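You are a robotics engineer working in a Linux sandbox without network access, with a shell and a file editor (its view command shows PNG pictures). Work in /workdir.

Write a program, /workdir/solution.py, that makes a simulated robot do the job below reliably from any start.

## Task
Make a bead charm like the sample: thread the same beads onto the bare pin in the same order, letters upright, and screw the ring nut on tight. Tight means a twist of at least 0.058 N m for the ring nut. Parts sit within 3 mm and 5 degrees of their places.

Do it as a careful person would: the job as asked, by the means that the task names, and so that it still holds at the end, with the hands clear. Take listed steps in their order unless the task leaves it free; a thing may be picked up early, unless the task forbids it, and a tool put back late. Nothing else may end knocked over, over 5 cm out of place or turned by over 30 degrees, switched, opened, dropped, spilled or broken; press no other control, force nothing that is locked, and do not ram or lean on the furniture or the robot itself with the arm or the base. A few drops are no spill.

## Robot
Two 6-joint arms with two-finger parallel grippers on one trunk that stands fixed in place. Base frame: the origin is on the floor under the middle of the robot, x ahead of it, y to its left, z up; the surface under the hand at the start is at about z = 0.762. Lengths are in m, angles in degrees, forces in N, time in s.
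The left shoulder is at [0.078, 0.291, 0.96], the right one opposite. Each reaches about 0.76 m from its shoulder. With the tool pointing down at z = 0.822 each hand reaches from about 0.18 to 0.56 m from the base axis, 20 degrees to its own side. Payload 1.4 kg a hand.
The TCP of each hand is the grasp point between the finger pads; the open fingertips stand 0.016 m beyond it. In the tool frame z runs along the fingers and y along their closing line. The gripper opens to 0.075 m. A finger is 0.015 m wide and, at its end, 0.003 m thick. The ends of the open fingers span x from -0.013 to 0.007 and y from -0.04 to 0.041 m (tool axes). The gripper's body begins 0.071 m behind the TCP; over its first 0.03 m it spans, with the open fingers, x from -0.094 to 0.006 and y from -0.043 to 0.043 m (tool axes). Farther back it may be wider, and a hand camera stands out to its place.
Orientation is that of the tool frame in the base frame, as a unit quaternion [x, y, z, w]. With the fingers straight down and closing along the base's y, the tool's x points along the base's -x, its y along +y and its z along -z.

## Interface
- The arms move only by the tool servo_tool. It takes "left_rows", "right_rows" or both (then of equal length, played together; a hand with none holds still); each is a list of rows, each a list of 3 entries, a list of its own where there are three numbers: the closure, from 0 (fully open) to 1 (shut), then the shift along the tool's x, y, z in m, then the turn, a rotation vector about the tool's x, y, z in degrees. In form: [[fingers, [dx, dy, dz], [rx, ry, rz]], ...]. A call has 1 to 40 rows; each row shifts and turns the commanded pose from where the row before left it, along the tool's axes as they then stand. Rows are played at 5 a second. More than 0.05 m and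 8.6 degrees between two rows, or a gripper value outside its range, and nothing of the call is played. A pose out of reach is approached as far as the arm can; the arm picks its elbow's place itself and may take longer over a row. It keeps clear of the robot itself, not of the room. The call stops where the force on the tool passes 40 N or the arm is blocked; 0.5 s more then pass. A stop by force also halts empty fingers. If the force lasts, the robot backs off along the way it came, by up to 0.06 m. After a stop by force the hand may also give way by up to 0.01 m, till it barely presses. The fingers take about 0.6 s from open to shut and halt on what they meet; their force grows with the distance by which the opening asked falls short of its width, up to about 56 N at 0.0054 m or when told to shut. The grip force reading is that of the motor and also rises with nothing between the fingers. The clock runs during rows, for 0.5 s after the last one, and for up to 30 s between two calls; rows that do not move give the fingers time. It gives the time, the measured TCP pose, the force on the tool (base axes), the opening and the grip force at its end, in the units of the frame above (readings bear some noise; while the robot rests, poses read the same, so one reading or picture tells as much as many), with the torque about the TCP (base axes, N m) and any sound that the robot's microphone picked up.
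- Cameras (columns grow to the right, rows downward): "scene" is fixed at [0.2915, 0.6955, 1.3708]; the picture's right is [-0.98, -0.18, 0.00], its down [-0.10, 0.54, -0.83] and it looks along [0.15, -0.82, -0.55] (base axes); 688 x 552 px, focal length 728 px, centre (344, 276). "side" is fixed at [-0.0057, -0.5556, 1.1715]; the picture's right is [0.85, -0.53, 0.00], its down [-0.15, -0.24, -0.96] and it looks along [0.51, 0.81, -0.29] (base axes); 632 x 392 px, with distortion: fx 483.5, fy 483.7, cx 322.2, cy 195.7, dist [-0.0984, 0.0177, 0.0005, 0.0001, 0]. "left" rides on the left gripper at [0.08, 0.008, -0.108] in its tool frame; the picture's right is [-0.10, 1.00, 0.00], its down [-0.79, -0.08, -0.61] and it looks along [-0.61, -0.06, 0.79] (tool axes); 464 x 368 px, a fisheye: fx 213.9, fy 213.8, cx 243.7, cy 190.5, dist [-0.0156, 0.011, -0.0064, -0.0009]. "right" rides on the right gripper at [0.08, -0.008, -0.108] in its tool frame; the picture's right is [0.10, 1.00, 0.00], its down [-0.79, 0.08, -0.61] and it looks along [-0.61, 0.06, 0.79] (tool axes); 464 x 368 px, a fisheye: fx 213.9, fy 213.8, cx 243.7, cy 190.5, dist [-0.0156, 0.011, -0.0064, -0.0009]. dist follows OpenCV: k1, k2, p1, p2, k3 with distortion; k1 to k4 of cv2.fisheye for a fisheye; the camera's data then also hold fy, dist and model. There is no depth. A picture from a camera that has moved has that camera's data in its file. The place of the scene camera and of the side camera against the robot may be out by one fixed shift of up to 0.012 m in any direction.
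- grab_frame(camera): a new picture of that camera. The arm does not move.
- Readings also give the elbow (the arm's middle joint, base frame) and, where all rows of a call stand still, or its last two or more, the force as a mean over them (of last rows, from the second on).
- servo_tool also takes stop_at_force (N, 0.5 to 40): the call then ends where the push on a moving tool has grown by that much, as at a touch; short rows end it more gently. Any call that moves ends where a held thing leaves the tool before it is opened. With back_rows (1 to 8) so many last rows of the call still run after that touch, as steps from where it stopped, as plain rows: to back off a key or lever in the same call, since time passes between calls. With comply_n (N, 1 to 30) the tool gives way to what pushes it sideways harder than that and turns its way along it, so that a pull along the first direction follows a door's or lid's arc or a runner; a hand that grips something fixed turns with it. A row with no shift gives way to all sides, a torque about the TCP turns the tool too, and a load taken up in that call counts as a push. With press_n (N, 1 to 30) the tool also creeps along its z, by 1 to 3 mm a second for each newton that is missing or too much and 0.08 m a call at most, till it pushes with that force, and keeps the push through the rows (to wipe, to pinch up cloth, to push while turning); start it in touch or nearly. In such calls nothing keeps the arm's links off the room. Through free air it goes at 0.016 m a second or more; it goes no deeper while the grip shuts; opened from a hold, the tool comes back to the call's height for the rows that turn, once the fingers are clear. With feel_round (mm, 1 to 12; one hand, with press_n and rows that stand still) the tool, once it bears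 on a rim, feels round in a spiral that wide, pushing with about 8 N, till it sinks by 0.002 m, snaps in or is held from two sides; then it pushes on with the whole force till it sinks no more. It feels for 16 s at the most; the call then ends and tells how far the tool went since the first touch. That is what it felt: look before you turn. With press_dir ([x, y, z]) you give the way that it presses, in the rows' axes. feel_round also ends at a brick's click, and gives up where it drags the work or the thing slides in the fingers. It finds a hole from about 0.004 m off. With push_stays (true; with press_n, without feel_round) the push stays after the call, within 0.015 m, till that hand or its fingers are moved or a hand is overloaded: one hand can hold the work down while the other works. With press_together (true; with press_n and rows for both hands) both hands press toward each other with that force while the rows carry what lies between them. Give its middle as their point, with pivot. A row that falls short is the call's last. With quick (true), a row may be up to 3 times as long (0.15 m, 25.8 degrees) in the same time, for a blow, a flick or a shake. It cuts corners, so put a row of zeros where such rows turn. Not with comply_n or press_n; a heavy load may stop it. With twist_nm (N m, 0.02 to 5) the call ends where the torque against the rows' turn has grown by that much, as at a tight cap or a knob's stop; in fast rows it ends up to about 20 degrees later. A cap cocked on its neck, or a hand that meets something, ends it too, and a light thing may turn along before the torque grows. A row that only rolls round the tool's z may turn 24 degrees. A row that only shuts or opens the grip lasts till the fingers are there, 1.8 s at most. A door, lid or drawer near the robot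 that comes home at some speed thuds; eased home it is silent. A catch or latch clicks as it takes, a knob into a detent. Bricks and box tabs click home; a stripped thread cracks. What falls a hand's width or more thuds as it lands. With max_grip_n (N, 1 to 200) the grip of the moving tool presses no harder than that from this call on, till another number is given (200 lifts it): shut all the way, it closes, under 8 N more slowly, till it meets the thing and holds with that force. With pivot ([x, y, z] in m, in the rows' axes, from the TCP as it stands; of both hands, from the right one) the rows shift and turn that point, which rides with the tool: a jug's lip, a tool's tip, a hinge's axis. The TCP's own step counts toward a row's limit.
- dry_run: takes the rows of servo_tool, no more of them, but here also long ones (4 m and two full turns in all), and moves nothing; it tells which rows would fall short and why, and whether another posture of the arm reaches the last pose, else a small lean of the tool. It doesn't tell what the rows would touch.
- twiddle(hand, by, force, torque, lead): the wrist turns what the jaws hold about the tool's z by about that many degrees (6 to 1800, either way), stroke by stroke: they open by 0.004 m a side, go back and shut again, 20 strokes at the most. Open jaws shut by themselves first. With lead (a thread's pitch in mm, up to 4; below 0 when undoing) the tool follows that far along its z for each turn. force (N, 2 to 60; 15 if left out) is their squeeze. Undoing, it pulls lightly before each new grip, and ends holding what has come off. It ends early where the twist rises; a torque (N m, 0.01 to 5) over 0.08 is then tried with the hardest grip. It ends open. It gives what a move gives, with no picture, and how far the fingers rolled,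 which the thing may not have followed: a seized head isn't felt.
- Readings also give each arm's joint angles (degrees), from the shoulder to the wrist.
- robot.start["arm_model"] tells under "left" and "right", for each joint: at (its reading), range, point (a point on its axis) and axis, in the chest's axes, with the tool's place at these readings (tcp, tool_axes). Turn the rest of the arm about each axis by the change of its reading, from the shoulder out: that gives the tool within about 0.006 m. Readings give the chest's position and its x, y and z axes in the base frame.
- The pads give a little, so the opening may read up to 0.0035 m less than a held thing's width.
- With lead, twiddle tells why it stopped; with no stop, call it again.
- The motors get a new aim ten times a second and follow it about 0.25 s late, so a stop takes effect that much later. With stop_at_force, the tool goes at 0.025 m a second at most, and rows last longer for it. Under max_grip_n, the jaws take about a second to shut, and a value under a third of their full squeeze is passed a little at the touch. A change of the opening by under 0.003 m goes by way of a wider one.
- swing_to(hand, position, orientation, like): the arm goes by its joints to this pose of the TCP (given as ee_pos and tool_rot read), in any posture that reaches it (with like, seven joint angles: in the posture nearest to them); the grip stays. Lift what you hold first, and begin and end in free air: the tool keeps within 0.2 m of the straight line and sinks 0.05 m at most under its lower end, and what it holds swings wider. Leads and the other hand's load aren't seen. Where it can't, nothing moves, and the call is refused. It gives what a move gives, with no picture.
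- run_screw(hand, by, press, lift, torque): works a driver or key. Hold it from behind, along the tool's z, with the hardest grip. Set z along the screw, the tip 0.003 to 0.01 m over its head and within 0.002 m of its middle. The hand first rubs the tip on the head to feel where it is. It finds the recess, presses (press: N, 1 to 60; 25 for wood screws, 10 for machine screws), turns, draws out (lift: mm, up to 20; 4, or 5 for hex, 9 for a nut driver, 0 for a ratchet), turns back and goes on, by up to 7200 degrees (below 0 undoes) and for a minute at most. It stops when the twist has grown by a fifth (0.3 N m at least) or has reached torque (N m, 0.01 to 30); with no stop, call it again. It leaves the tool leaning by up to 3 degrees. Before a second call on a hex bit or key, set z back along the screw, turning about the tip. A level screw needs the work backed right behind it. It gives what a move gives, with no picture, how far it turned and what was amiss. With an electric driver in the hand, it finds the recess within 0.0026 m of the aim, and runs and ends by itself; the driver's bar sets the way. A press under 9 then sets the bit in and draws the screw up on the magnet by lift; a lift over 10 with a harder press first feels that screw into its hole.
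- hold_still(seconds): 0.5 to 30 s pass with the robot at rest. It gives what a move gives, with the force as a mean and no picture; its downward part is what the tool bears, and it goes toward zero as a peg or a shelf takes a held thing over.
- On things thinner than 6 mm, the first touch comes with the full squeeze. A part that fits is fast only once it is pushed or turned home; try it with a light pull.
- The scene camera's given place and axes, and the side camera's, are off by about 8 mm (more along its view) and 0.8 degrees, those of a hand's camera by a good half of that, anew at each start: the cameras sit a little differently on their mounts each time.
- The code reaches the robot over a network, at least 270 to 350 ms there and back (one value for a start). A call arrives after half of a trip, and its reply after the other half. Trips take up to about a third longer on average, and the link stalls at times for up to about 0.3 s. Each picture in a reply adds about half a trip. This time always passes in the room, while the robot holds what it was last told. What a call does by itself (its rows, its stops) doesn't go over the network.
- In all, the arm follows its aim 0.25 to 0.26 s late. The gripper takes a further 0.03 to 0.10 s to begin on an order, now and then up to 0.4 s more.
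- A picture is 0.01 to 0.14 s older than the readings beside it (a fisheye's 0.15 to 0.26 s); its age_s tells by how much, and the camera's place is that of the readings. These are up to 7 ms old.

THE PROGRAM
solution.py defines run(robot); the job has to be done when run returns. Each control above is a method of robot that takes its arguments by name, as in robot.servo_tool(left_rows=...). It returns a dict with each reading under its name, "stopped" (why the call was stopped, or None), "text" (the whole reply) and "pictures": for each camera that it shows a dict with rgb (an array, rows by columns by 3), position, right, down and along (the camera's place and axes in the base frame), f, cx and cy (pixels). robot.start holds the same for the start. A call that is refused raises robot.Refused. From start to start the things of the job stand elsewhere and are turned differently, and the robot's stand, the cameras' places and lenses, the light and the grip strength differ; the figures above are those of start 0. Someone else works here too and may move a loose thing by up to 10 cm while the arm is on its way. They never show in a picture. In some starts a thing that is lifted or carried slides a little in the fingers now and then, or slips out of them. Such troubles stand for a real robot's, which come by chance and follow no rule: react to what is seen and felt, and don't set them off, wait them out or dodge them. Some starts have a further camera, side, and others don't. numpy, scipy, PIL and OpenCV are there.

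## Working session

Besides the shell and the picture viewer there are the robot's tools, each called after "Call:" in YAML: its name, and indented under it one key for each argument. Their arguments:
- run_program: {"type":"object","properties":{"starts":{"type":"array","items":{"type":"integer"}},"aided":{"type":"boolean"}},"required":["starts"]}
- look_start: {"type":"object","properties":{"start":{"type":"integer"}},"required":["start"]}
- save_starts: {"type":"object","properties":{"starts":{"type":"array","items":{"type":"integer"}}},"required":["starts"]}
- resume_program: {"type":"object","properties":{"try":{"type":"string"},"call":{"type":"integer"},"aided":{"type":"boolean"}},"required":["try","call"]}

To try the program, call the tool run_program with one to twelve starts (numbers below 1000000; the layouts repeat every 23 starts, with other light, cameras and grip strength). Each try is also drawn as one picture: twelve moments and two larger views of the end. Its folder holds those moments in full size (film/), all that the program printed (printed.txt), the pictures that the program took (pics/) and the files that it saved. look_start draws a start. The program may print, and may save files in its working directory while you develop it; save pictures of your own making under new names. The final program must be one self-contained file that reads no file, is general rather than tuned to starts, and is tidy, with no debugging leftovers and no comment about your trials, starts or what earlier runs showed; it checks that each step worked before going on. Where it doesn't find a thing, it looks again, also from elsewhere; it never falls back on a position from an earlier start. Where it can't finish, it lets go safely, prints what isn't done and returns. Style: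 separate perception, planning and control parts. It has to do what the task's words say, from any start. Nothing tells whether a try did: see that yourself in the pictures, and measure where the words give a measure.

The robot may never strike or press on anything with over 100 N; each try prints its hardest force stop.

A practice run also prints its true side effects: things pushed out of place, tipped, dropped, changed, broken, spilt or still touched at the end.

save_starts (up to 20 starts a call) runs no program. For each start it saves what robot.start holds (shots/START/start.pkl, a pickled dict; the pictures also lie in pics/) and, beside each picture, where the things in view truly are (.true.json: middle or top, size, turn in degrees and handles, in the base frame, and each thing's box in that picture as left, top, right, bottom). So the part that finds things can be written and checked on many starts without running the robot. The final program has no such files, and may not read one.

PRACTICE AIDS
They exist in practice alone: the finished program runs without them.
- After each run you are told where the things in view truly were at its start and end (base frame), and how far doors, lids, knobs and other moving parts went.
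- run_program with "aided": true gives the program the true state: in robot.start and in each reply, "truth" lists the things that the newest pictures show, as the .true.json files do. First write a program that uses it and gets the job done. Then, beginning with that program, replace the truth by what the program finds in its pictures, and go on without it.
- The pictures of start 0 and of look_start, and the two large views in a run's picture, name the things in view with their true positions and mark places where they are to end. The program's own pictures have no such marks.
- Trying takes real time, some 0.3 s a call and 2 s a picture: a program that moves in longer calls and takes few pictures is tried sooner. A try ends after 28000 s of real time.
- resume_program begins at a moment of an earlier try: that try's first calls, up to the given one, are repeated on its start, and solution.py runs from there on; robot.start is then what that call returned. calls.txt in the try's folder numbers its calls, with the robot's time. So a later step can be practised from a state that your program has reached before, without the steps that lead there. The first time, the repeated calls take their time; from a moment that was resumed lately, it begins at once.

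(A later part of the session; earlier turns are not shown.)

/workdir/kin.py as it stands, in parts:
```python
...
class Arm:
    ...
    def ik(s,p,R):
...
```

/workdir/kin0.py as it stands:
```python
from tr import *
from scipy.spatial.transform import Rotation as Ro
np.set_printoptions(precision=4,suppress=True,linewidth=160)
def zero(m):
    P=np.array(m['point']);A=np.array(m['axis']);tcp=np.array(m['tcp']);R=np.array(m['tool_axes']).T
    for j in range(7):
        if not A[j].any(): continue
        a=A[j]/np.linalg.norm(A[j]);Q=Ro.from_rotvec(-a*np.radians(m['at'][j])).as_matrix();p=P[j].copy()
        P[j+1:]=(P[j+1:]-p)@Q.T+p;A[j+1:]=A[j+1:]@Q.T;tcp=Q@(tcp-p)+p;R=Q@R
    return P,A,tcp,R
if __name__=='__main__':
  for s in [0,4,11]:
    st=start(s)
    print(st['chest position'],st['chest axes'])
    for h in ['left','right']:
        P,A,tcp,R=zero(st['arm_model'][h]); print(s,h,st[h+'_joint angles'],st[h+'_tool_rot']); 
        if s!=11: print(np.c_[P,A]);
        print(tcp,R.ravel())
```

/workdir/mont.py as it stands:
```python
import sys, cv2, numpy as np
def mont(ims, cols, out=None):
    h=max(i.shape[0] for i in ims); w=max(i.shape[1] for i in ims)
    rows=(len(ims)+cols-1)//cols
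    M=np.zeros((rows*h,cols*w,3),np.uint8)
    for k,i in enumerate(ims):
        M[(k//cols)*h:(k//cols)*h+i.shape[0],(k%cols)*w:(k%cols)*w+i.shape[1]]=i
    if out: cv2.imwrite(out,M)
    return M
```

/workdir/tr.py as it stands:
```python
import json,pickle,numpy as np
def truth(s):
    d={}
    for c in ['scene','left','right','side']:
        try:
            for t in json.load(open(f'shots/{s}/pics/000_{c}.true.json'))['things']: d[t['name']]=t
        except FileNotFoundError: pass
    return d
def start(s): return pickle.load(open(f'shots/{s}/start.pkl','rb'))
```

View /workdir/start0/pics/000_scene.png

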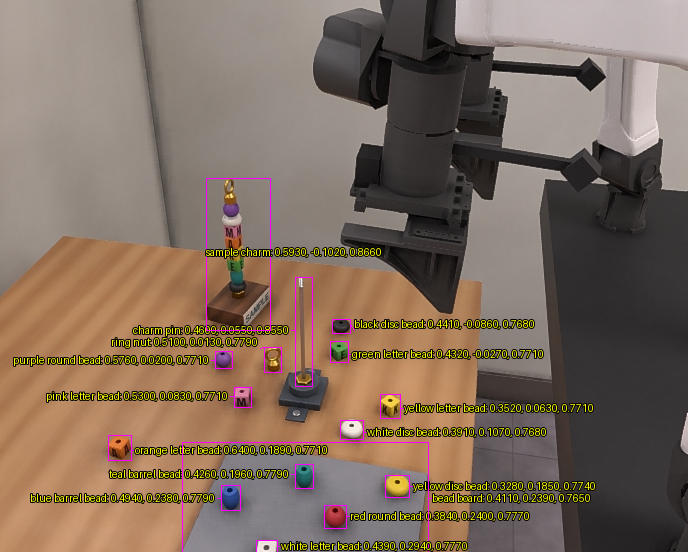

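```bash
cd /workdir; cat an6.py; cat an3.py; python -c "
from tr import *
import pprint
pprint.pprint(truth(4),width=200,compact=True)"; ls runs/004_start4/pics v
```

```text
from lib import *
from tr import *
import pickle
from mont import mont
np.set_printoptions(precision=2,suppress=True,linewidth=170)
NOM={}
D=[]
for h in ['left','right']:
    Rs=[]
    for s in range(40):
        st=start(s); v=View(st['pictures'][h]); T=Pose(np.array(st[h+'_ee_pos']),Rotation.from_quat(st[h+'_tool_rot']).as_matrix())
        M=T.inverse()@v.given; Rs.append(M.R); D.append([h,s,v,st[h+'_opening']])
    NOM[h]=Pose(np.array([.08,.008 if h=='left' else -.008,-.108]),Rotation.from_matrix(Rs).mean().as_matrix())
for run,s in [('runs/003_start0',0),('runs/004_start4',4)]:
    for tag,r,c in pickle.load(open(run+'/log.pkl','rb')):
        if 'left_ee_pos' in r: last=r
        if 'left' in r['pictures'] and last['left_opening']<0.05: D.append(['left',s,View(r['pictures']['left']),last['left_opening']])
zs=np.array([16,8,0,-8,-16,-24,-32,-40,-50.])
m0=np.r_[[-6,-14,-24,-34,-45,-60,-80,-94,-94],[3,4,5.5,7,10,13,16,19,22],16,1.5,0,0,6]
def model(m,op):
    # returns points, and tangents
    zi=np.linspace(m[18]-1,-26,16); zo=np.linspace(m[18]-2,-48,16); P=[];Q=[]
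    for sg in (1,-1):
        fi=lambda z: np.c_[np.interp(-z,-zs,m[:9]),sg*(op*500+m[20]+m[21]*(16-z)/50),z]
        fo=lambda z: np.c_[6+(m[22]-6)*(16-z)/66,sg*(op*500+np.interp(-z,-zs,m[9:18])),z]
        P+=[fi(zi),fo(zo),np.array([[6,sg*(op*500+m[19]),m[18]]]*3)]; Q+=[fi(zi)-[0,sg,0],fo(zo)+[0,sg,0],P[-1]+[0,0,1]]
        P[-1]=P[-1]; 
    T=[]
    for sg in (1,-1):
        fi=lambda z: np.c_[np.interp(-z,-zs,m[:9]),sg*(op*500+m[20]+m[21]*(16-z)/50),z]
        fo=lambda z: np.c_[6+(m[22]-6)*(16-z)/66,sg*(op*500+np.interp(-z,-zs,m[9:18])),z]
        T+=[fi(zi-1),fo(zo-1),np.array([[6,sg*(op*500+m[19])+1,m[18]]]*3)]
    return np.vstack(P)*MM,np.vstack(Q)*MM,np.vstack(T)*MM
def cam(h,e): return Pose(NOM[h].p+e[:3]*MM,from_rotvec(np.radians(e[3:]))@NOM[h].R)
keys=sorted({(d[0],d[1]) for d in D}); E=np.zeros((len(keys),6)); m=m0.copy()
for d in D: d.append(np.clip((-0.3-d[2].tones[...,2])/0.3+0.5,0,1).astype(np.float32))
for it in range(13):
    obs=[]
    for h,s,v,op,ins in D:
        c=cam(h,E[keys.index((h,s))]); P,Q,T=[v.project(x,c) for x in model(m,op)]
        t=unit(T-P); n=np.c_[t[:,1],-t[:,0]]; n*=np.sign(((Q-P)*n).sum(1))[:,None]
        off,w=find_edges(v,ins,P,n,[14,10,6,4,3,3,2,2,2,2,2,2,2][it],False); obs.append((P+off[:,None]*n,n,w*(w>0.4)*(1 if op>0.05 else 2)*np.tile(np.r_[np.full(16,op>0.01),np.ones(19)],2)))
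    def r1(i,m,e):
        h,s,v,op,_=D[i]; X,n,w=obs[i]; return ((v.project(model(m,op)[0],cam(h,e))-X)*n).sum(1)*w
    N=len(m)+E.size; H=np.zeros((N,N)); g=np.zeros(N); allr=[]
    for i,d in enumerate(D):
        k=keys.index((d[0],d[1])); r=r1(i,m,E[k]); sg=max(0.3,3*0.6**it); W=1/(1+(r/sg/1.5)**2)/sg**2; allr.append(r[obs[i][2]>0])
        J=np.array([(r1(i,m+1e-2*a,E[k])-r)/1e-2 for a in np.eye(len(m))]+[(r1(i,m,E[k]+1e-2*a)-r)/1e-2 for a in np.eye(6)]).T
        idx=np.r_[np.arange(len(m)),len(m)+6*k+np.arange(6)]; H[np.ix_(idx,idx)]+=J.T@(J*W[:,None]); g[idx]+=J.T@(W*r)
    pr=np.r_[np.full(len(m),1/10**2),np.tile([1/16]*3+[1/0.3**2]*3,len(keys))]; pr[18]=1e4; pr[22]=1; H+=np.diag(pr); g+=pr*np.r_[m-m0,E.ravel()]
    dx=-np.linalg.solve(H,g); m+=dx[:len(m)]; E+=dx[len(m):].reshape(-1,6)
    print(it,np.median(np.abs(np.concatenate(allr))),m)
print(E.mean(0),E.std(0),np.abs(E).max(0)); print(E[keys.index(('left',0))],E[keys.index(('left',4))],E[keys.index(('right',4))]); print(E[:8])
print(NOM['left'].R,NOM['right'].R)
ims=[]
for i in [0,41,80,81]:
    h,s,v,op,_=D[i]; im=cv2.resize(v.rgb[140:290,140:340,::-1].astype(np.uint8),None,fx=4,fy=4,interpolation=cv2.INTER_CUBIC)
    for u in v.project(model(m,op)[0],cam(h,E[keys.index((h,s))])): cv2.circle(im,(int((u[0]-140+.5)*4),int((u[1]-140+.5)*4)),2,(0,255,0),-1)
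    ims.append(im)
mont(ims,2,'v/h.png')
from an2 import *
import itertools
K=[0,1,3,4,5,6]
def grav(A,q):
    pts=A.fk(q,True); tcp,R=A.fk(q); 
    Rr=np.eye(3);ax=[]
    for j in range(7):
        ax.append(Rr@A.A[j])
        if j!=2: Rr=Rr@turn(A.A[j],q[j])
    ms=[(1,1.4,(pts[1]+pts[3])/2),(3,1.0,(pts[3]+pts[4])/2),(4,0.45,(pts[4]+pts[6])/2),(5,0.35,pts[6]),(6,0.6,tcp+R@[-0.044,0,-0.1])]
    return np.array([sum(np.cross(c-pts[j],[0,0,-9.81*m])@ax[j] for jj,m,c in ms if jj>=j) for j in K]),np.array(ax)[K],pts[K]
for run,s in [('runs/003_start0',0),('runs/004_start4',4)]:
  OO,T=obs(run,s); st=start(s)
  for cam in ['left','right']:
    O=[o for o in OO if o['cam']==cam and len(o['o'])>=2]
    if len(O)<5: continue
    A=Arm(st,cam)
    for o in O: o['g'],o['ax'],o['pts']=grav(A,o['q'])
    names=sorted({n for o in O for n in o['o']}); X0=np.array([T[n]['centre'] for n in names])
    for use in [(0,0,0),(1,0,0),(1,1,0),(1,1,1)]:
        def pose(o,m,e):
            dq=use[0]*m[6:12]+use[1]*m[12:18]*o['g']+use[2]*e*0.1
            P=o['v'].given
            D=o['tool']@Pose(m[:3]*MM,from_rotvec(np.radians(m[3:6])))@o['tool'].inverse(); P=D@P
            for j in range(5,-1,-1): P=P.turned(turn(o['ax'][j],dq[j]),o['pts'][j])
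            return P
        def res(x):
            X=X0+x[:X0.size].reshape(-1,3)*MM; m=x[X0.size:][:18]; r=[x[:X0.size]/0.3,m/([20]*3+[5]*3+[3]*6+[1]*6)]
            for i,o in enumerate(O):
                e=x[X0.size+18+6*i:][:6] if use[2] else np.zeros(6)
                r.append(((o['v'].project(X[[names.index(n) for n in o['o']]],pose(o,m,e))-np.array(list(o['o'].values())))/0.25).ravel()); r.append(e)
            return np.concatenate(r)
        f=least_squares(res,np.zeros(X0.size+18+6*len(O)*use[2]),loss='soft_l1'); m=f.x[X0.size:][:18]
        n=sum(len(o['o']) for o in O)*2
        print(run,cam,use,'px rms %.2f'%(np.sqrt(np.sum(f.fun**2)/n)*.25),'tool',m[:6],'off',m[6:12],'flex',m[12:])
        if use[2]: print(np.std(f.x[X0.size+18:].reshape(-1,6),axis=0)*.1)
print(O[3]['g'])
{'bead board': {'box': [238, 265, 343, 305], 'centre': [0.385, 0.23, 0.765], 'foot_top_z': [0.762, 0.768], 'name': 'bead board', 'size': [0.17, 0.225, 0.006], 'tilt': 0, 'yaw': -90.0},
 'black disc bead': {'box': [346, 272, 357, 279], 'centre': [0.244, 0.241, 0.768], 'foot_top_z': [0.762, 0.774], 'name': 'black disc bead', 'size': [0.026, 0.025, 0.012], 'tilt': 0, 'yaw': -154.0},
 'blue barrel bead': {'box': [255, 277, 264, 288], 'centre': [0.468, 0.23, 0.779], 'foot_top_z': [0.768, 0.79], 'name': 'blue barrel bead', 'size': [0.019, 0.018, 0.022], 'tilt': 0, 'yaw': -99.0},
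 'charm pin': {'box': [258, 198, 266, 256], 'centre': [0.41, 0.055, 0.855], 'foot_top_z': [0.774, 0.936], 'name': 'charm pin', 'size': [0.018, 0.021, 0.162], 'tilt': 0, 'yaw': -90.0},
 'green letter bead': {'box': [231, 255, 240, 264], 'centre': [0.474, 0.017, 0.771], 'foot_top_z': [0.762, 0.78], 'name': 'green letter bead', 'size': [0.018, 0.018, 0.018], 'tilt': 0, 'yaw': 0.0},
 'orange letter bead': {'centre': [0.317, 0.342, 0.771], 'foot_top_z': [0.762, 0.78], 'name': 'orange letter bead', 'size': [0.018, 0.018, 0.018], 'tilt': 0, 'yaw': -51.0},
 'pink letter bead': {'box': [278, 248, 286, 255], 'centre': [0.337, -0.004, 0.771], 'foot_top_z': [0.762, 0.78], 'name': 'pink letter bead', 'size': [0.018, 0.018, 0.018], 'tilt': 0, 'yaw': -170.0},
 'purple round bead': {'box': [191, 284, 201, 293],
                       'centre': [0.603, 0.199, 0.771],
                       'foot_top_z': [0.762, 0.781],
                       'name': 'purple round bead',
                       'size': [0.022, 0.021, 0.019],
                       'tilt': 0,
                       'yaw': -102.0},
 'red round bead': {'box': [301, 272, 310, 281], 'centre': [0.358, 0.23, 0.777], 'foot_top_z': [0.768, 0.787], 'name': 'red round bead', 'size': [0.022, 0.021, 0.019], 'tilt': 0, 'yaw': -91.0},
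 'ring nut': {'box': [248, 235, 254, 246], 'centre': [0.396, -0.114, 0.779], 'foot_top_z': [0.762, 0.797], 'name': 'ring nut', 'size': [0.023, 0.016, 0.035], 'tilt': 0, 'yaw': 124.0},
 'sample charm': {'box': [161, 184, 196, 266], 'centre': [0.61, -0.051, 0.866], 'foot_top_z': [0.762, 0.971], 'name': 'sample charm', 'size': [0.08, 0.06, 0.209], 'tilt': 0, 'yaw': -127.0},
 'teal barrel bead': {'box': [247, 245, 254, 254], 'centre': [0.414, -0.049, 0.773], 'foot_top_z': [0.762, 0.784], 'name': 'teal barrel bead', 'size': [0.019, 0.018, 0.022], 'tilt': 0, 'yaw': -107.0},
 'white disc bead': {'box': [263, 272, 273, 279], 'centre': [0.434, 0.182, 0.774], 'foot_top_z': [0.768, 0.78], 'name': 'white disc bead', 'size': [0.026, 0.025, 0.012], 'tilt': 0, 'yaw': -144.0},
 'white letter bead': {'box': [285, 283, 296, 288], 'centre': [0.413, 0.285, 0.777], 'foot_top_z': [0.768, 0.786], 'name': 'white letter bead', 'size': [0.018, 0.018, 0.018], 'tilt': 0, 'yaw': -82.0},
 'yellow disc bead': {'box': [313, 265, 323, 272], 'centre': [0.303, 0.175, 0.774], 'foot_top_z': [0.768, 0.78], 'name': 'yellow disc bead', 'size': [0.026, 0.025, 0.012], 'tilt': 0, 'yaw': -90.0},
 'yellow letter bead': {'box': [284, 257, 291, 265],
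                        'centre': [0.351, 0.083, 0.771],
                        'foot_top_z': [0.762, 0.78],
                        'name': 'yellow letter bead',
                        'size': [0.018, 0.018, 0.018],
                        'tilt': 0,
                        'yaw': -16.0}}
runs/004_start4/pics:
000_left.json
000_left.png
000_right.json
000_right.png
000_scene.json
000_scene.png
000_side.json
000_side.png
007_right.json
007_right.png
012_right.json
012_right.png
017_right.json
017_right.png
022_right.json
022_right.png
023_scene.json
023_scene.png
025_right.json
025_right.png
029_right.json
029_right.png
034_left.json
034_left.png
039_left.json
039_left.png
045_left.json
045_left.png
050_right.json
050_right.png
051_left.json
051_left.png
053_right.json
053_right.png
054_left.json
054_left.png
056_scene.json
056_scene.png
058_right.json
058_right.png
063_left.json
063_left.png
066_left.json
066_left.png
068_left.json
068_left.png
070_left.json
070_left.png
073_left.json
073_left.png
075_left.json
075_left.png
078_left.json
078_left.png
080_left.json
080_left.png
083_left.json
083_left.png
085_left.json
085_left.png
087_left.json
087_left.png
093_right.json
093_right.png
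095_right.json
095_right.png
097_right.json
097_right.png
100_right.json
100_right.png
102_right.json
102_right.png
104_right.json
104_right.png
107_right.json
107_right.png
109_right.json
109_right.png
111_right.json
111_right.png

v:
h.png
scene0.png
scene1.png
scene2.png
scene3.png
z.png
```

```bash
cd /workdir; python -c "
from mont import *
ims=[cv2.imread(f'runs/004_start4/pics/{n}.png') for n in ['007_right','017_right','022_right','029_right','034_left','045_left','050_right','053_right','058_right']]
mont(ims,3,'v/h.png')"
```

```text
(no output)
```

View /workdir/v/h.png

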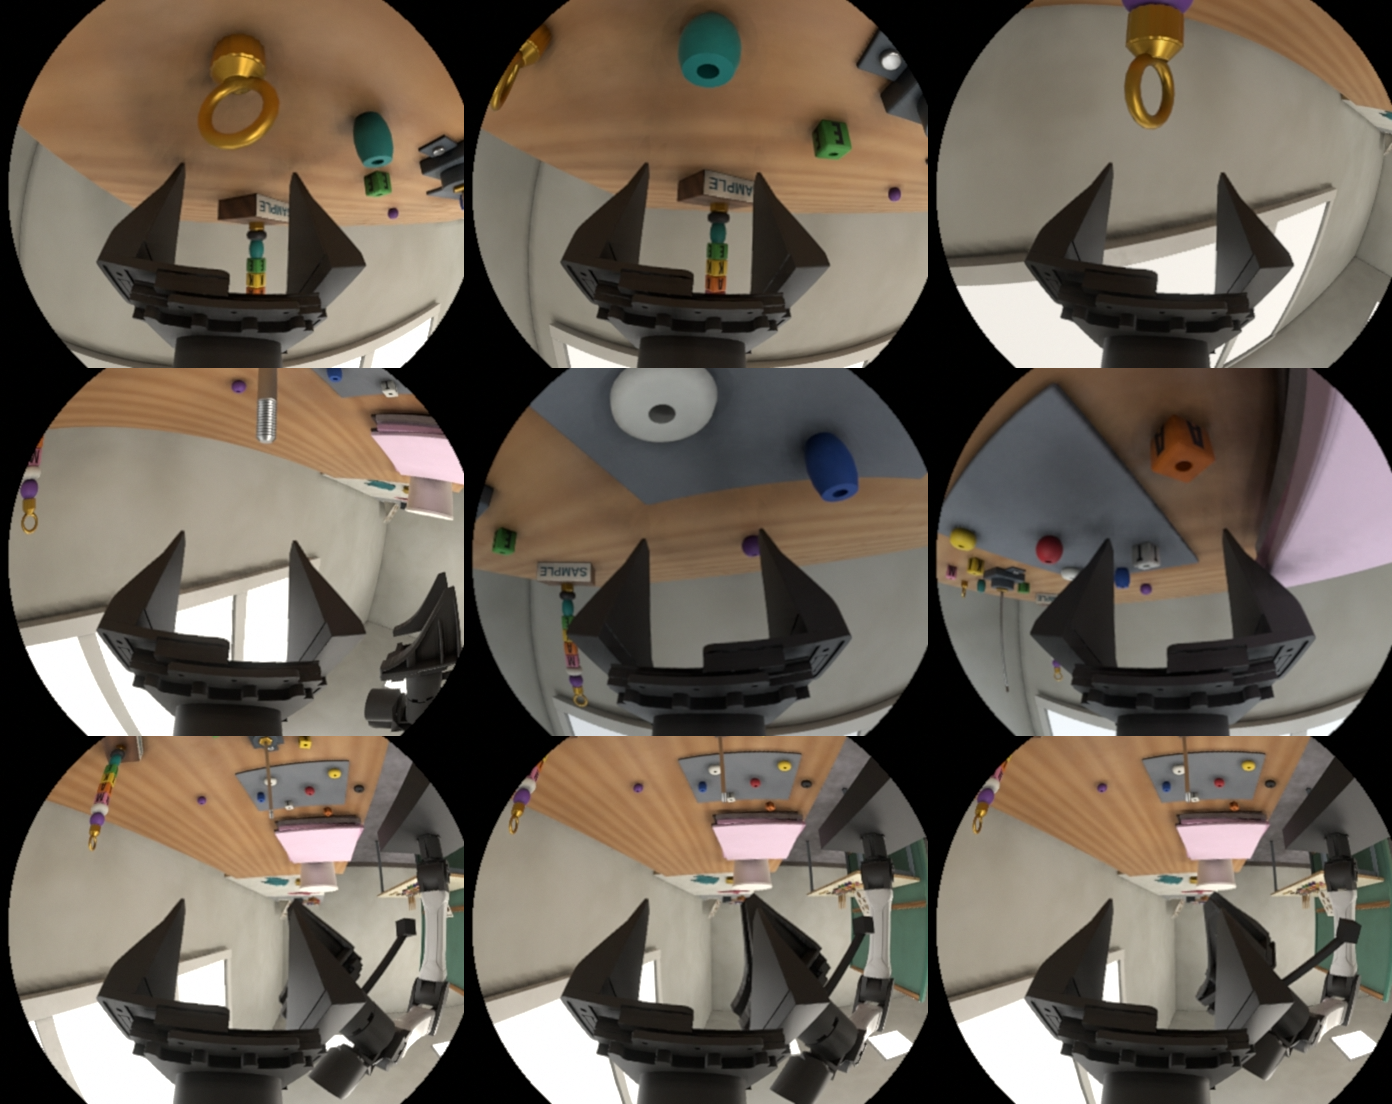

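```bash
cd /workdir; cat > an7.py <<'E'
from kin import *
import pickle
np.set_printoptions(precision=2,suppress=True,linewidth=200)
K=[0,1,3,4,5,6]
for run,s in [('runs/003_start0',0)]:
    st=start(s); A={h:Arm(st,h) for h in ['left','right']}; prev={}
    for tag,r,c in pickle.load(open(run+'/log.pkl','rb')):
        if 'left_ee_pos' not in r: continue
        for h in A:
            qc=A[h].ik(*c[h])[0]; qr=A[h].ik(np.array(r[h+'_ee_pos']),Ro.from_quat(r[h+'_tool_rot']).as_matrix())[0]
            if qc is None or qr is None: continue
            if h in prev and np.abs(qc-prev[h][0]).max()>1e-4 or (h in prev and np.abs(qr-prev[h][1]).max()>0.03):
                print(tag[:6],h[0],'dc',(qc-prev[h][0])[K],'dq',(qr-prev[h][1])[K],'c-q',(qc-qr)[K])
            prev[h]=(qc,qr)
E
python an7.py | cut -c1-170 | tail -60
```

```text
move l dc [0. 0. 0. 0. 0. 0.] dq [ 0.03  0.02 -0.03  0.    0.    0.03] c-q [-0.    0.08 -0.08  0.1  -0.05 -0.  ]
move r dc [-41.84 -23.74  28.68 -14.08   0.61 -41.62] dq [-42.   -23.22  28.33 -13.32   1.18 -41.59] c-q [ 0.15 -0.56  0.39 -0.77 -0.57 -0.03]
move l dc [ -9.01  -0.15  15.87 -25.42  -0.93 -28.65] dq [ -8.97   0.12  15.48 -25.05  -0.61 -28.39] c-q [-0.05 -0.18  0.3  -0.28 -0.37 -0.26]
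move r dc [0. 0. 0. 0. 0. 0.] dq [-0.04 -0.02  0.02  0.    0.11 -0.05] c-q [ 0.19 -0.54  0.37 -0.77 -0.67  0.02]
move l dc [ -5.39  10.32   3.06 -13.37   0.8    4.54] dq [ -5.75   9.41   3.34 -13.16   0.19   3.28] c-q [ 0.31  0.73  0.02 -0.48  0.24  1.  ]
move r dc [0. 0. 0. 0. 0. 0.] dq [-0.   -0.02  0.04 -0.02 -0.   -0.  ] c-q [ 0.19 -0.51  0.33 -0.75 -0.67  0.02]
move l dc [  2.97  -6.55  25.58 -39.04   0.01  -2.13] dq [  2.74  -4.98  25.17 -38.81  -0.17  -1.02] c-q [ 0.53 -0.84  0.44 -0.71  0.42 -0.11]
move r dc [0. 0. 0. 0. 0. 0.] dq [-0.   -0.02  0.04 -0.02 -0.   -0.  ] c-q [ 0.19 -0.49  0.29 -0.74 -0.67  0.02]
move l dc [15.03 -4.16  2.43  1.73  0.01  0.02] dq [15.24 -4.1   2.61 -0.09 -0.07 -0.31] c-q [ 0.32 -0.89  0.26  1.11  0.51  0.22]
move r dc [0. 0. 0. 0. 0. 0.] dq [-0.   -0.02  0.04 -0.02 -0.   -0.  ] c-q [ 0.19 -0.47  0.25 -0.72 -0.67  0.02]
move l dc [ -0.25  22.96 -35.7   42.74  -0.56  -0.1 ] dq [  0.26  21.07 -34.41  43.1    0.39  -0.07] c-q [-0.19  1.   -1.03  0.74 -0.44  0.19]
move r dc [0. 0. 0. 0. 0. 0.] dq [-0.01  0.   -0.    0.    0.01  0.1 ] c-q [ 0.21 -0.47  0.25 -0.72 -0.68 -0.08]
move l dc [  0.31 -37.3   22.93 -20.62   0.68   0.1 ] dq [ -0.16 -35.77  21.36 -19.38  -0.48   0.39] c-q [ 0.27 -0.54  0.54 -0.5   0.71 -0.11]
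move l dc [  0.58  20.41 -25.98   5.57   0.33   0.48] dq [  0.55  19.23 -24.81   4.19   0.65   0.22] c-q [ 0.3   0.65 -0.63  0.88  0.4   0.15]
move r dc [0. 0. 0. 0. 0. 0.] dq [-0.08 -0.    0.02 -0.02 -0.13 -0.07] c-q [ 0.31 -0.44  0.21 -0.7  -0.55  0.01]
step0  l dc [-0.08  0.19 -0.24  0.05 -0.04 -0.06] dq [-0.03  0.11 -0.09 -0.02 -0.02 -0.02] c-q [ 0.25  0.73 -0.78  0.95  0.37  0.11]
step0  l dc [-0.08  0.19 -0.24  0.05 -0.04 -0.06] dq [-0.01  0.2  -0.27  0.18 -0.03  0.  ] c-q [ 0.18  0.72 -0.75  0.82  0.36  0.04]
step0  l dc [-0.08  0.19 -0.24  0.05 -0.04 -0.06] dq [-0.14  0.01 -0.14  0.1  -0.19 -0.08] c-q [ 0.24  0.89 -0.85  0.78  0.5   0.06]
step0  l dc [-0.08  0.19 -0.25  0.06 -0.04 -0.06] dq [ 0.07  0.15 -0.12 -0.    0.14  0.02] c-q [ 0.1   0.93 -0.98  0.84  0.31 -0.03]
step0  l dc [-0.08  0.19 -0.25  0.06 -0.04 -0.06] dq [-0.    0.13 -0.09  0.1  -0.02  0.04] c-q [ 0.02  0.98 -1.13  0.8   0.29 -0.13]
step0  l dc [ 0.08 -0.19  0.25 -0.06  0.04  0.06] dq [ 0.03 -0.1   0.19 -0.23  0.04 -0.02] c-q [ 0.07  0.9  -1.07  0.97  0.3  -0.05]
step0  l dc [ 0.08 -0.19  0.25 -0.06  0.04  0.06] dq [ 0.13  0.12 -0.15  0.03  0.07  0.1 ] c-q [ 0.02  0.59 -0.68  0.88  0.27 -0.09]
step0  l dc [ 0.08 -0.19  0.24 -0.05  0.04  0.06] dq [-0.06 -0.03 -0.01  0.04 -0.03 -0.05] c-q [ 0.16  0.43 -0.43  0.79  0.35  0.02]
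step0  l dc [ 0.08 -0.19  0.24 -0.05  0.04  0.06] dq [ 0.09  0.    0.04 -0.04  0.05  0.07] c-q [ 0.15  0.24 -0.22  0.78  0.34  0.02]
step0  l dc [ 0.08 -0.19  0.24 -0.05  0.04  0.06] dq [ 0.01 -0.02  0.05 -0.03  0.    0.01] c-q [ 0.22  0.07 -0.03  0.75  0.38  0.07]
step0  r dc [0. 0. 0. 0. 0. 0.] dq [ 0.    0.04 -0.04 -0.01  0.    0.  ] c-q [ 0.34 -0.44  0.18 -0.68 -0.55  0.04]
step1  l dc [-0.13 -0.12  0.15 -0.04 -0.07 -0.1 ] dq [-0.02  0.01 -0.01  0.   -0.01 -0.02] c-q [ 0.11 -0.05  0.13  0.71  0.32 -0.01]
step1  l dc [-0.13 -0.12  0.15 -0.03 -0.07 -0.1 ] dq [-0.    0.04  0.36  0.09 -0.04 -0.07] c-q [-0.01 -0.21 -0.07  0.59  0.29 -0.05]
step1  l dc [-0.13 -0.12  0.15 -0.03 -0.07 -0.1 ] dq [-0.08 -0.02  0.05 -0.03 -0.05 -0.06] c-q [-0.06 -0.31  0.03  0.58  0.27 -0.09]
step1  l dc [-0.13 -0.12  0.15 -0.03 -0.07 -0.1 ] dq [-0.14  0.03  0.   -0.   -0.04  0.02] c-q [-0.05 -0.45  0.17  0.55  0.23 -0.21]
step1  l dc [-0.13 -0.11  0.15 -0.03 -0.07 -0.1 ] dq [-0.12 -0.02 -0.06  0.07 -0.03  0.01] c-q [-0.06 -0.55  0.38  0.44  0.19 -0.33]
step1  l dc [ 0.13  0.11 -0.15  0.03  0.07  0.1 ] dq [ 0.07  0.01  0.03 -0.04  0.04  0.05] c-q [-0.   -0.44  0.21  0.52  0.23 -0.28]
step1  l dc [ 0.13  0.12 -0.15  0.03  0.07  0.1 ] dq [ 0.1  -0.03  0.05 -0.02  0.02 -0.02] c-q [ 0.03 -0.3   0.    0.57  0.27 -0.15]
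step1  l dc [ 0.13  0.12 -0.15  0.03  0.07  0.1 ] dq [ 0.07  0.01 -0.03  0.03  0.04  0.05] c-q [ 0.09 -0.19 -0.11  0.58  0.31 -0.1 ]
step1  l dc [ 0.13  0.12 -0.15  0.03  0.07  0.1 ] dq [ 0.11 -0.05  0.07 -0.05  0.02 -0.04] c-q [ 0.1  -0.03 -0.33  0.66  0.36  0.05]
step1  l dc [ 0.13  0.12 -0.15  0.04  0.07  0.1 ] dq [ 0.03  0.   -0.01 -0.01 -0.12 -0.05] c-q [ 0.2   0.09 -0.47  0.71  0.55  0.2 ]
step2  l dc [ 0.   -0.01 -0.21  0.22  0.    0.  ] dq [ 0.08  0.02  0.02 -0.04  0.05  0.06] c-q [ 0.12  0.05 -0.69  0.97  0.51  0.14]
step2  l dc [ 0.   -0.01 -0.21  0.22  0.   -0.  ] dq [ 0.07  0.04 -0.19  0.26 -0.02 -0.04] c-q [ 0.05 -0.01 -0.71  0.93  0.53  0.17]
step2  l dc [ 0.   -0.01 -0.21  0.22  0.   -0.  ] dq [-0.01 -0.03 -0.21  0.24 -0.01 -0.01] c-q [ 0.06  0.01 -0.71  0.91  0.54  0.18]
step2  l dc [ 0.   -0.01 -0.21  0.22  0.    0.  ] dq [ 0.02 -0.05 -0.16  0.21  0.01  0.01] c-q [ 0.05  0.05 -0.76  0.92  0.53  0.17]
step2  l dc [ 0.   -0.01 -0.21  0.22  0.    0.  ] dq [-0.02  0.04 -0.32  0.28 -0.01 -0.02] c-q [ 0.07 -0.   -0.65  0.86  0.54  0.19]
step2  l dc [ 0.    0.01  0.21 -0.22  0.   -0.  ] dq [ 0.02 -0.06  0.15 -0.2   0.08  0.11] c-q [ 0.05  0.07 -0.59  0.84  0.47  0.08]
step2  l dc [ 0.    0.01  0.21 -0.22  0.   -0.  ] dq [-0.02  0.01 -0.01  0.   -0.01 -0.02] c-q [ 0.07  0.08 -0.37  0.61  0.48  0.09]
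step2  l dc [ 0.    0.01  0.21 -0.22  0.    0.  ] dq [-0.   -0.03  0.04 -0.01 -0.   -0.  ] c-q [ 0.07  0.12 -0.19  0.4   0.48  0.1 ]
step2  l dc [ 0.    0.01  0.21 -0.22  0.    0.  ] dq [-0.02  0.1  -0.13  0.14 -0.07 -0.11] c-q [0.09 0.04 0.14 0.03 0.56 0.21]
step2  l dc [ 0.    0.01  0.21 -0.22  0.   -0.  ] dq [-0.01 -0.01  0.02 -0.   -0.01 -0.01] c-q [ 0.1   0.06  0.34 -0.19  0.56  0.22]
move l dc [ -4.34   2.87  -4.47   6.05 -19.   -29.07] dq [ -4.13   2.27  -3.22   4.86 -18.15 -28.4 ] c-q [-0.11  0.66 -0.91  1.   -0.29 -0.46]
move l dc [ 8.59  0.66 -1.03  1.39 37.7  58.4 ] dq [ 8.24  0.66 -1.29  1.67 36.8  57.85] c-q [ 0.25  0.66 -0.65  0.71  0.61  0.09]
```

```bash
cd /workdir; python kin0.py | head -20; cat runs/004_start4/pics/007_right.json; python - <<'E'
import pickle
L=pickle.load(open('/workdir/runs/004_start4/log.pkl','rb'))
for tag,r,c in L[5:8]:
    print({k:(v if k!='pictures' else {a:{x:y for x,y in b.items() if x!='rgb'} for a,b in v.items()}) for k,v in r.items() if k!='truth'})
E
```

```text
[0.0, 0.0001, 0.96] [[1.0, -0.0002, 0.0], [0.0002, 1.0, 0.0], [0.0, 0.0, 1.0]]
0 left [27.5, 10.3, 0.0, 83.6, 85.7, 90.6, 27.2] [0.003, 1.0, 0.004, 0.005]
[[ 0.06    0.3    -0.0409  0.      0.     -1.    ]
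 [ 0.0799  0.3     0.     -0.      1.      0.    ]
 [ 0.0799  0.3     0.      0.      0.      0.    ]
 [ 0.08    0.3     0.264  -0.      1.      0.    ]
 [ 0.02    0.3     0.509  -0.      1.      0.    ]
 [-0.0195  0.3     0.583  -1.     -0.     -0.    ]
 [ 0.02    0.2647  0.5829 -0.0001  1.     -0.0001]]
[0.064  0.1337 0.5829] [ 1.      0.      0.0001  0.0001  0.0001 -1.     -0.      1.      0.0001]
0 right [41.9, 13.0, 0.0, 80.1, 86.1, 89.4, 41.7] [-0.002, 1.0, 0.009, 0.002]
[[ 0.06   -0.3    -0.0409  0.      0.      1.    ]
 [ 0.08   -0.3    -0.      0.      1.      0.    ]
 [ 0.08   -0.3    -0.      0.      0.      0.    ]
 [ 0.08   -0.3     0.264   0.      1.     -0.    ]
 [ 0.0199 -0.3     0.509   0.      1.      0.    ]
 [-0.0196 -0.3     0.5831  1.     -0.     -0.    ]
 [ 0.0199 -0.2647  0.5831 -0.0001  1.0001 -0.    ]]
[ 0.0639 -0.1337  0.5831] [ 1.     -0.     -0.0001  0.     -0.      1.0001  0.     -1.     -0.    ]
[-0.0001, -0.0002, 0.96] [[1.0, 0.0, 0.0], [0.0, 1.0, 0.0], [0.0, 0.0, 1.0]]
{"position": [0.3543, -0.12, 0.8174], "right": [-0.2468, 0.9675, -0.0539], "down": [0.1835, 0.1012, 0.9778], "along": [0.9515, 0.2314, -0.2025], "f": 213.9, "cx": 243.7, "cy": 190.5, "fy": 213.8, "dist": [-0.0156, 0.011, -0.0064, -0.0009], "model": "fisheye", "age_s": 0.231}{'stopped': None, 'text': 'taken', 'taken': '', 'pictures': {'right': {'position': array([ 0.3543, -0.12  ,  0.8174]), 'right': array([-0.2468,  0.9675, -0.0539]), 'down': array([0.1835, 0.1012, 0.9778]), 'along': array([ 0.9515,  0.2314, -0.2025]), 'f': 213.9, 'cx': 243.7, 'cy': 190.5, 'fy': 213.8, 'dist': array([-0.0156,  0.011 , -0.0064, -0.0009]), 'model': 'fisheye', 'age_s': 0.231}}}
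{'stopped': None, 'text': "t: 11.9\nleft_ee_pos: [0.3293, 0.2993, 1.0193]\nleft_tool_rot: [-0.002, 0.967, 0.004, 0.256]\nleft_contact_force: [3.0, -1.9, 1.8]\nleft_torque: [0.01, 0.07, 0.06]\nleft_opening: 0.075\nleft_grasp_force: 0.0\nleft_joint angles: [0.5, -17.7, 0.0, 112.6, 55.5, 90.7, 0.5]\nleft_elbow: [-0.0009, 0.2995, 1.2119]\nright_ee_pos: [0.4805, -0.0914, 0.9898]\nright_tool_rot: [-0.085, 0.939, 0.03, 0.332]\nright_contact_force: [-0.9, -0.4, -3.2]\nright_torque: [0.09, -0.07, 0.03]\nright_opening: 0.0749\nright_grasp_force: 0.1\nright_joint angles: [29.2, 18.8, 0.0, 85.9, 38.0, 101.8, 14.9]\nright_elbow: [0.1507, -0.2489, 1.2089]\nright joints allow a turn about the tool's z of: [100.0, -130.0]\nchest position: [-0.0001, -0.0002, 0.96]\nchest axes: [[1.0, 0.0, 0.0], [0.0, 1.0, 0.0], [0.0, 0.0, 1.0]]", 't': 11.9, 'left_ee_pos': [0.3293, 0.2993, 1.0193], 'left_tool_rot': [-0.002, 0.967, 0.004, 0.256], 'left_contact_force': [3.0, -1.9, 1.8], 'left_torque': [0.01, 0.07, 0.06], 'left_opening': 0.075, 'left_grasp_force': 0.0, 'left_joint angles': [0.5, -17.7, 0.0, 112.6, 55.5, 90.7, 0.5], 'left_elbow': [-0.0009, 0.2995, 1.2119], 'right_ee_pos': [0.4805, -0.0914, 0.9898], 'right_tool_rot': [-0.085, 0.939, 0.03, 0.332], 'right_contact_force': [-0.9, -0.4, -3.2], 'right_torque': [0.09, -0.07, 0.03], 'right_opening': 0.0749, 'right_grasp_force': 0.1, 'right_joint angles': [29.2, 18.8, 0.0, 85.9, 38.0, 101.8, 14.9], 'right_elbow': [0.1507, -0.2489, 1.2089], "right joints allow a turn about the tool's z of": [100.0, -130.0], 'chest position': [-0.0001, -0.0002, 0.96], 'chest axes': [[1.0, 0.0, 0.0], [0.0, 1.0, 0.0], [0.0, 0.0, 1.0]], 'pictures': {}}
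{'stopped': None, 'text': "t: 13.7\nleft_ee_pos: [0.3293, 0.2994, 1.0192]\nleft_tool_rot: [-0.002, 0.967, 0.004, 0.255]\nleft_contact_force: [2.1, -0.6, 1.5]\nleft_torque: [0.03, 0.04, 0.06]\nleft_opening: 0.075\nleft_grasp_force: 0.0\nleft_joint angles: [0.5, -17.7, 0.0, 112.6, 55.5, 90.7, 0.5]\nleft_elbow: [-0.0009, 0.2995, 1.2119]\nright_ee_pos: [0.4708, -0.1409, 0.9977]\nright_tool_rot: [0.199, 0.913, -0.074, 0.348]\nright_contact_force: [-0.6, -0.8, -1.2]\nright_torque: [0.06, 0.0, 0.06]\nright_opening: 0.0749\nright_grasp_force: 0.0\nright_joint angles: [29.3, 18.3, 0.0, 84.0, 49.8, 122.4, 45.7]\nright_elbow: [0.1503, -0.2511, 1.213]\nright joints allow a turn about the tool's z of: [70.0, -170.0]\nchest position: [-0.0001, -0.0002, 0.96]\nchest axes: [[1.0, 0.0, 0.0], [0.0, 1.0, 0.0], [0.0, 0.0, 1.0]]", 't': 13.7, 'left_ee_pos': [0.3293, 0.2994, 1.0192], 'left_tool_rot': [-0.002, 0.967, 0.004, 0.255], 'left_contact_force': [2.1, -0.6, 1.5], 'left_torque': [0.03, 0.04, 0.06], 'left_opening': 0.075, 'left_grasp_force': 0.0, 'left_joint angles': [0.5, -17.7, 0.0, 112.6, 55.5, 90.7, 0.5], 'left_elbow': [-0.0009, 0.2995, 1.2119], 'right_ee_pos': [0.4708, -0.1409, 0.9977], 'right_tool_rot': [0.199, 0.913, -0.074, 0.348], 'right_contact_force': [-0.6, -0.8, -1.2], 'right_torque': [0.06, 0.0, 0.06], 'right_opening': 0.0749, 'right_grasp_force': 0.0, 'right_joint angles': [29.3, 18.3, 0.0, 84.0, 49.8, 122.4, 45.7], 'right_elbow': [0.1503, -0.2511, 1.213], "right joints allow a turn about the tool's z of": [70.0, -170.0], 'chest position': [-0.0001, -0.0002, 0.96], 'chest axes': [[1.0, 0.0, 0.0], [0.0, 1.0, 0.0], [0.0, 0.0, 1.0]], 'pictures': {}}
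```

```bash
cd /workdir; python -c "
from mont import *
def crop(n,x,y,w=110,z=4): return cv2.resize(cv2.imread(f'runs/004_start4/pics/{n}.png')[max(y-w//2,0):max(y-w//2,0)+w,x-w//2:x+w//2],None,fx=z,fy=z,interpolation=cv2.INTER_CUBIC)
ims=[cv2.imread(f'runs/004_start4/pics/{n}.png')[::-1,::-1] for n in ['063_left','070_left','078_left','080_left','093_right','095_right','102_right','104_right','025_right']]
mont(ims,3,'v/h.png')"
```

```text
(no output)
```

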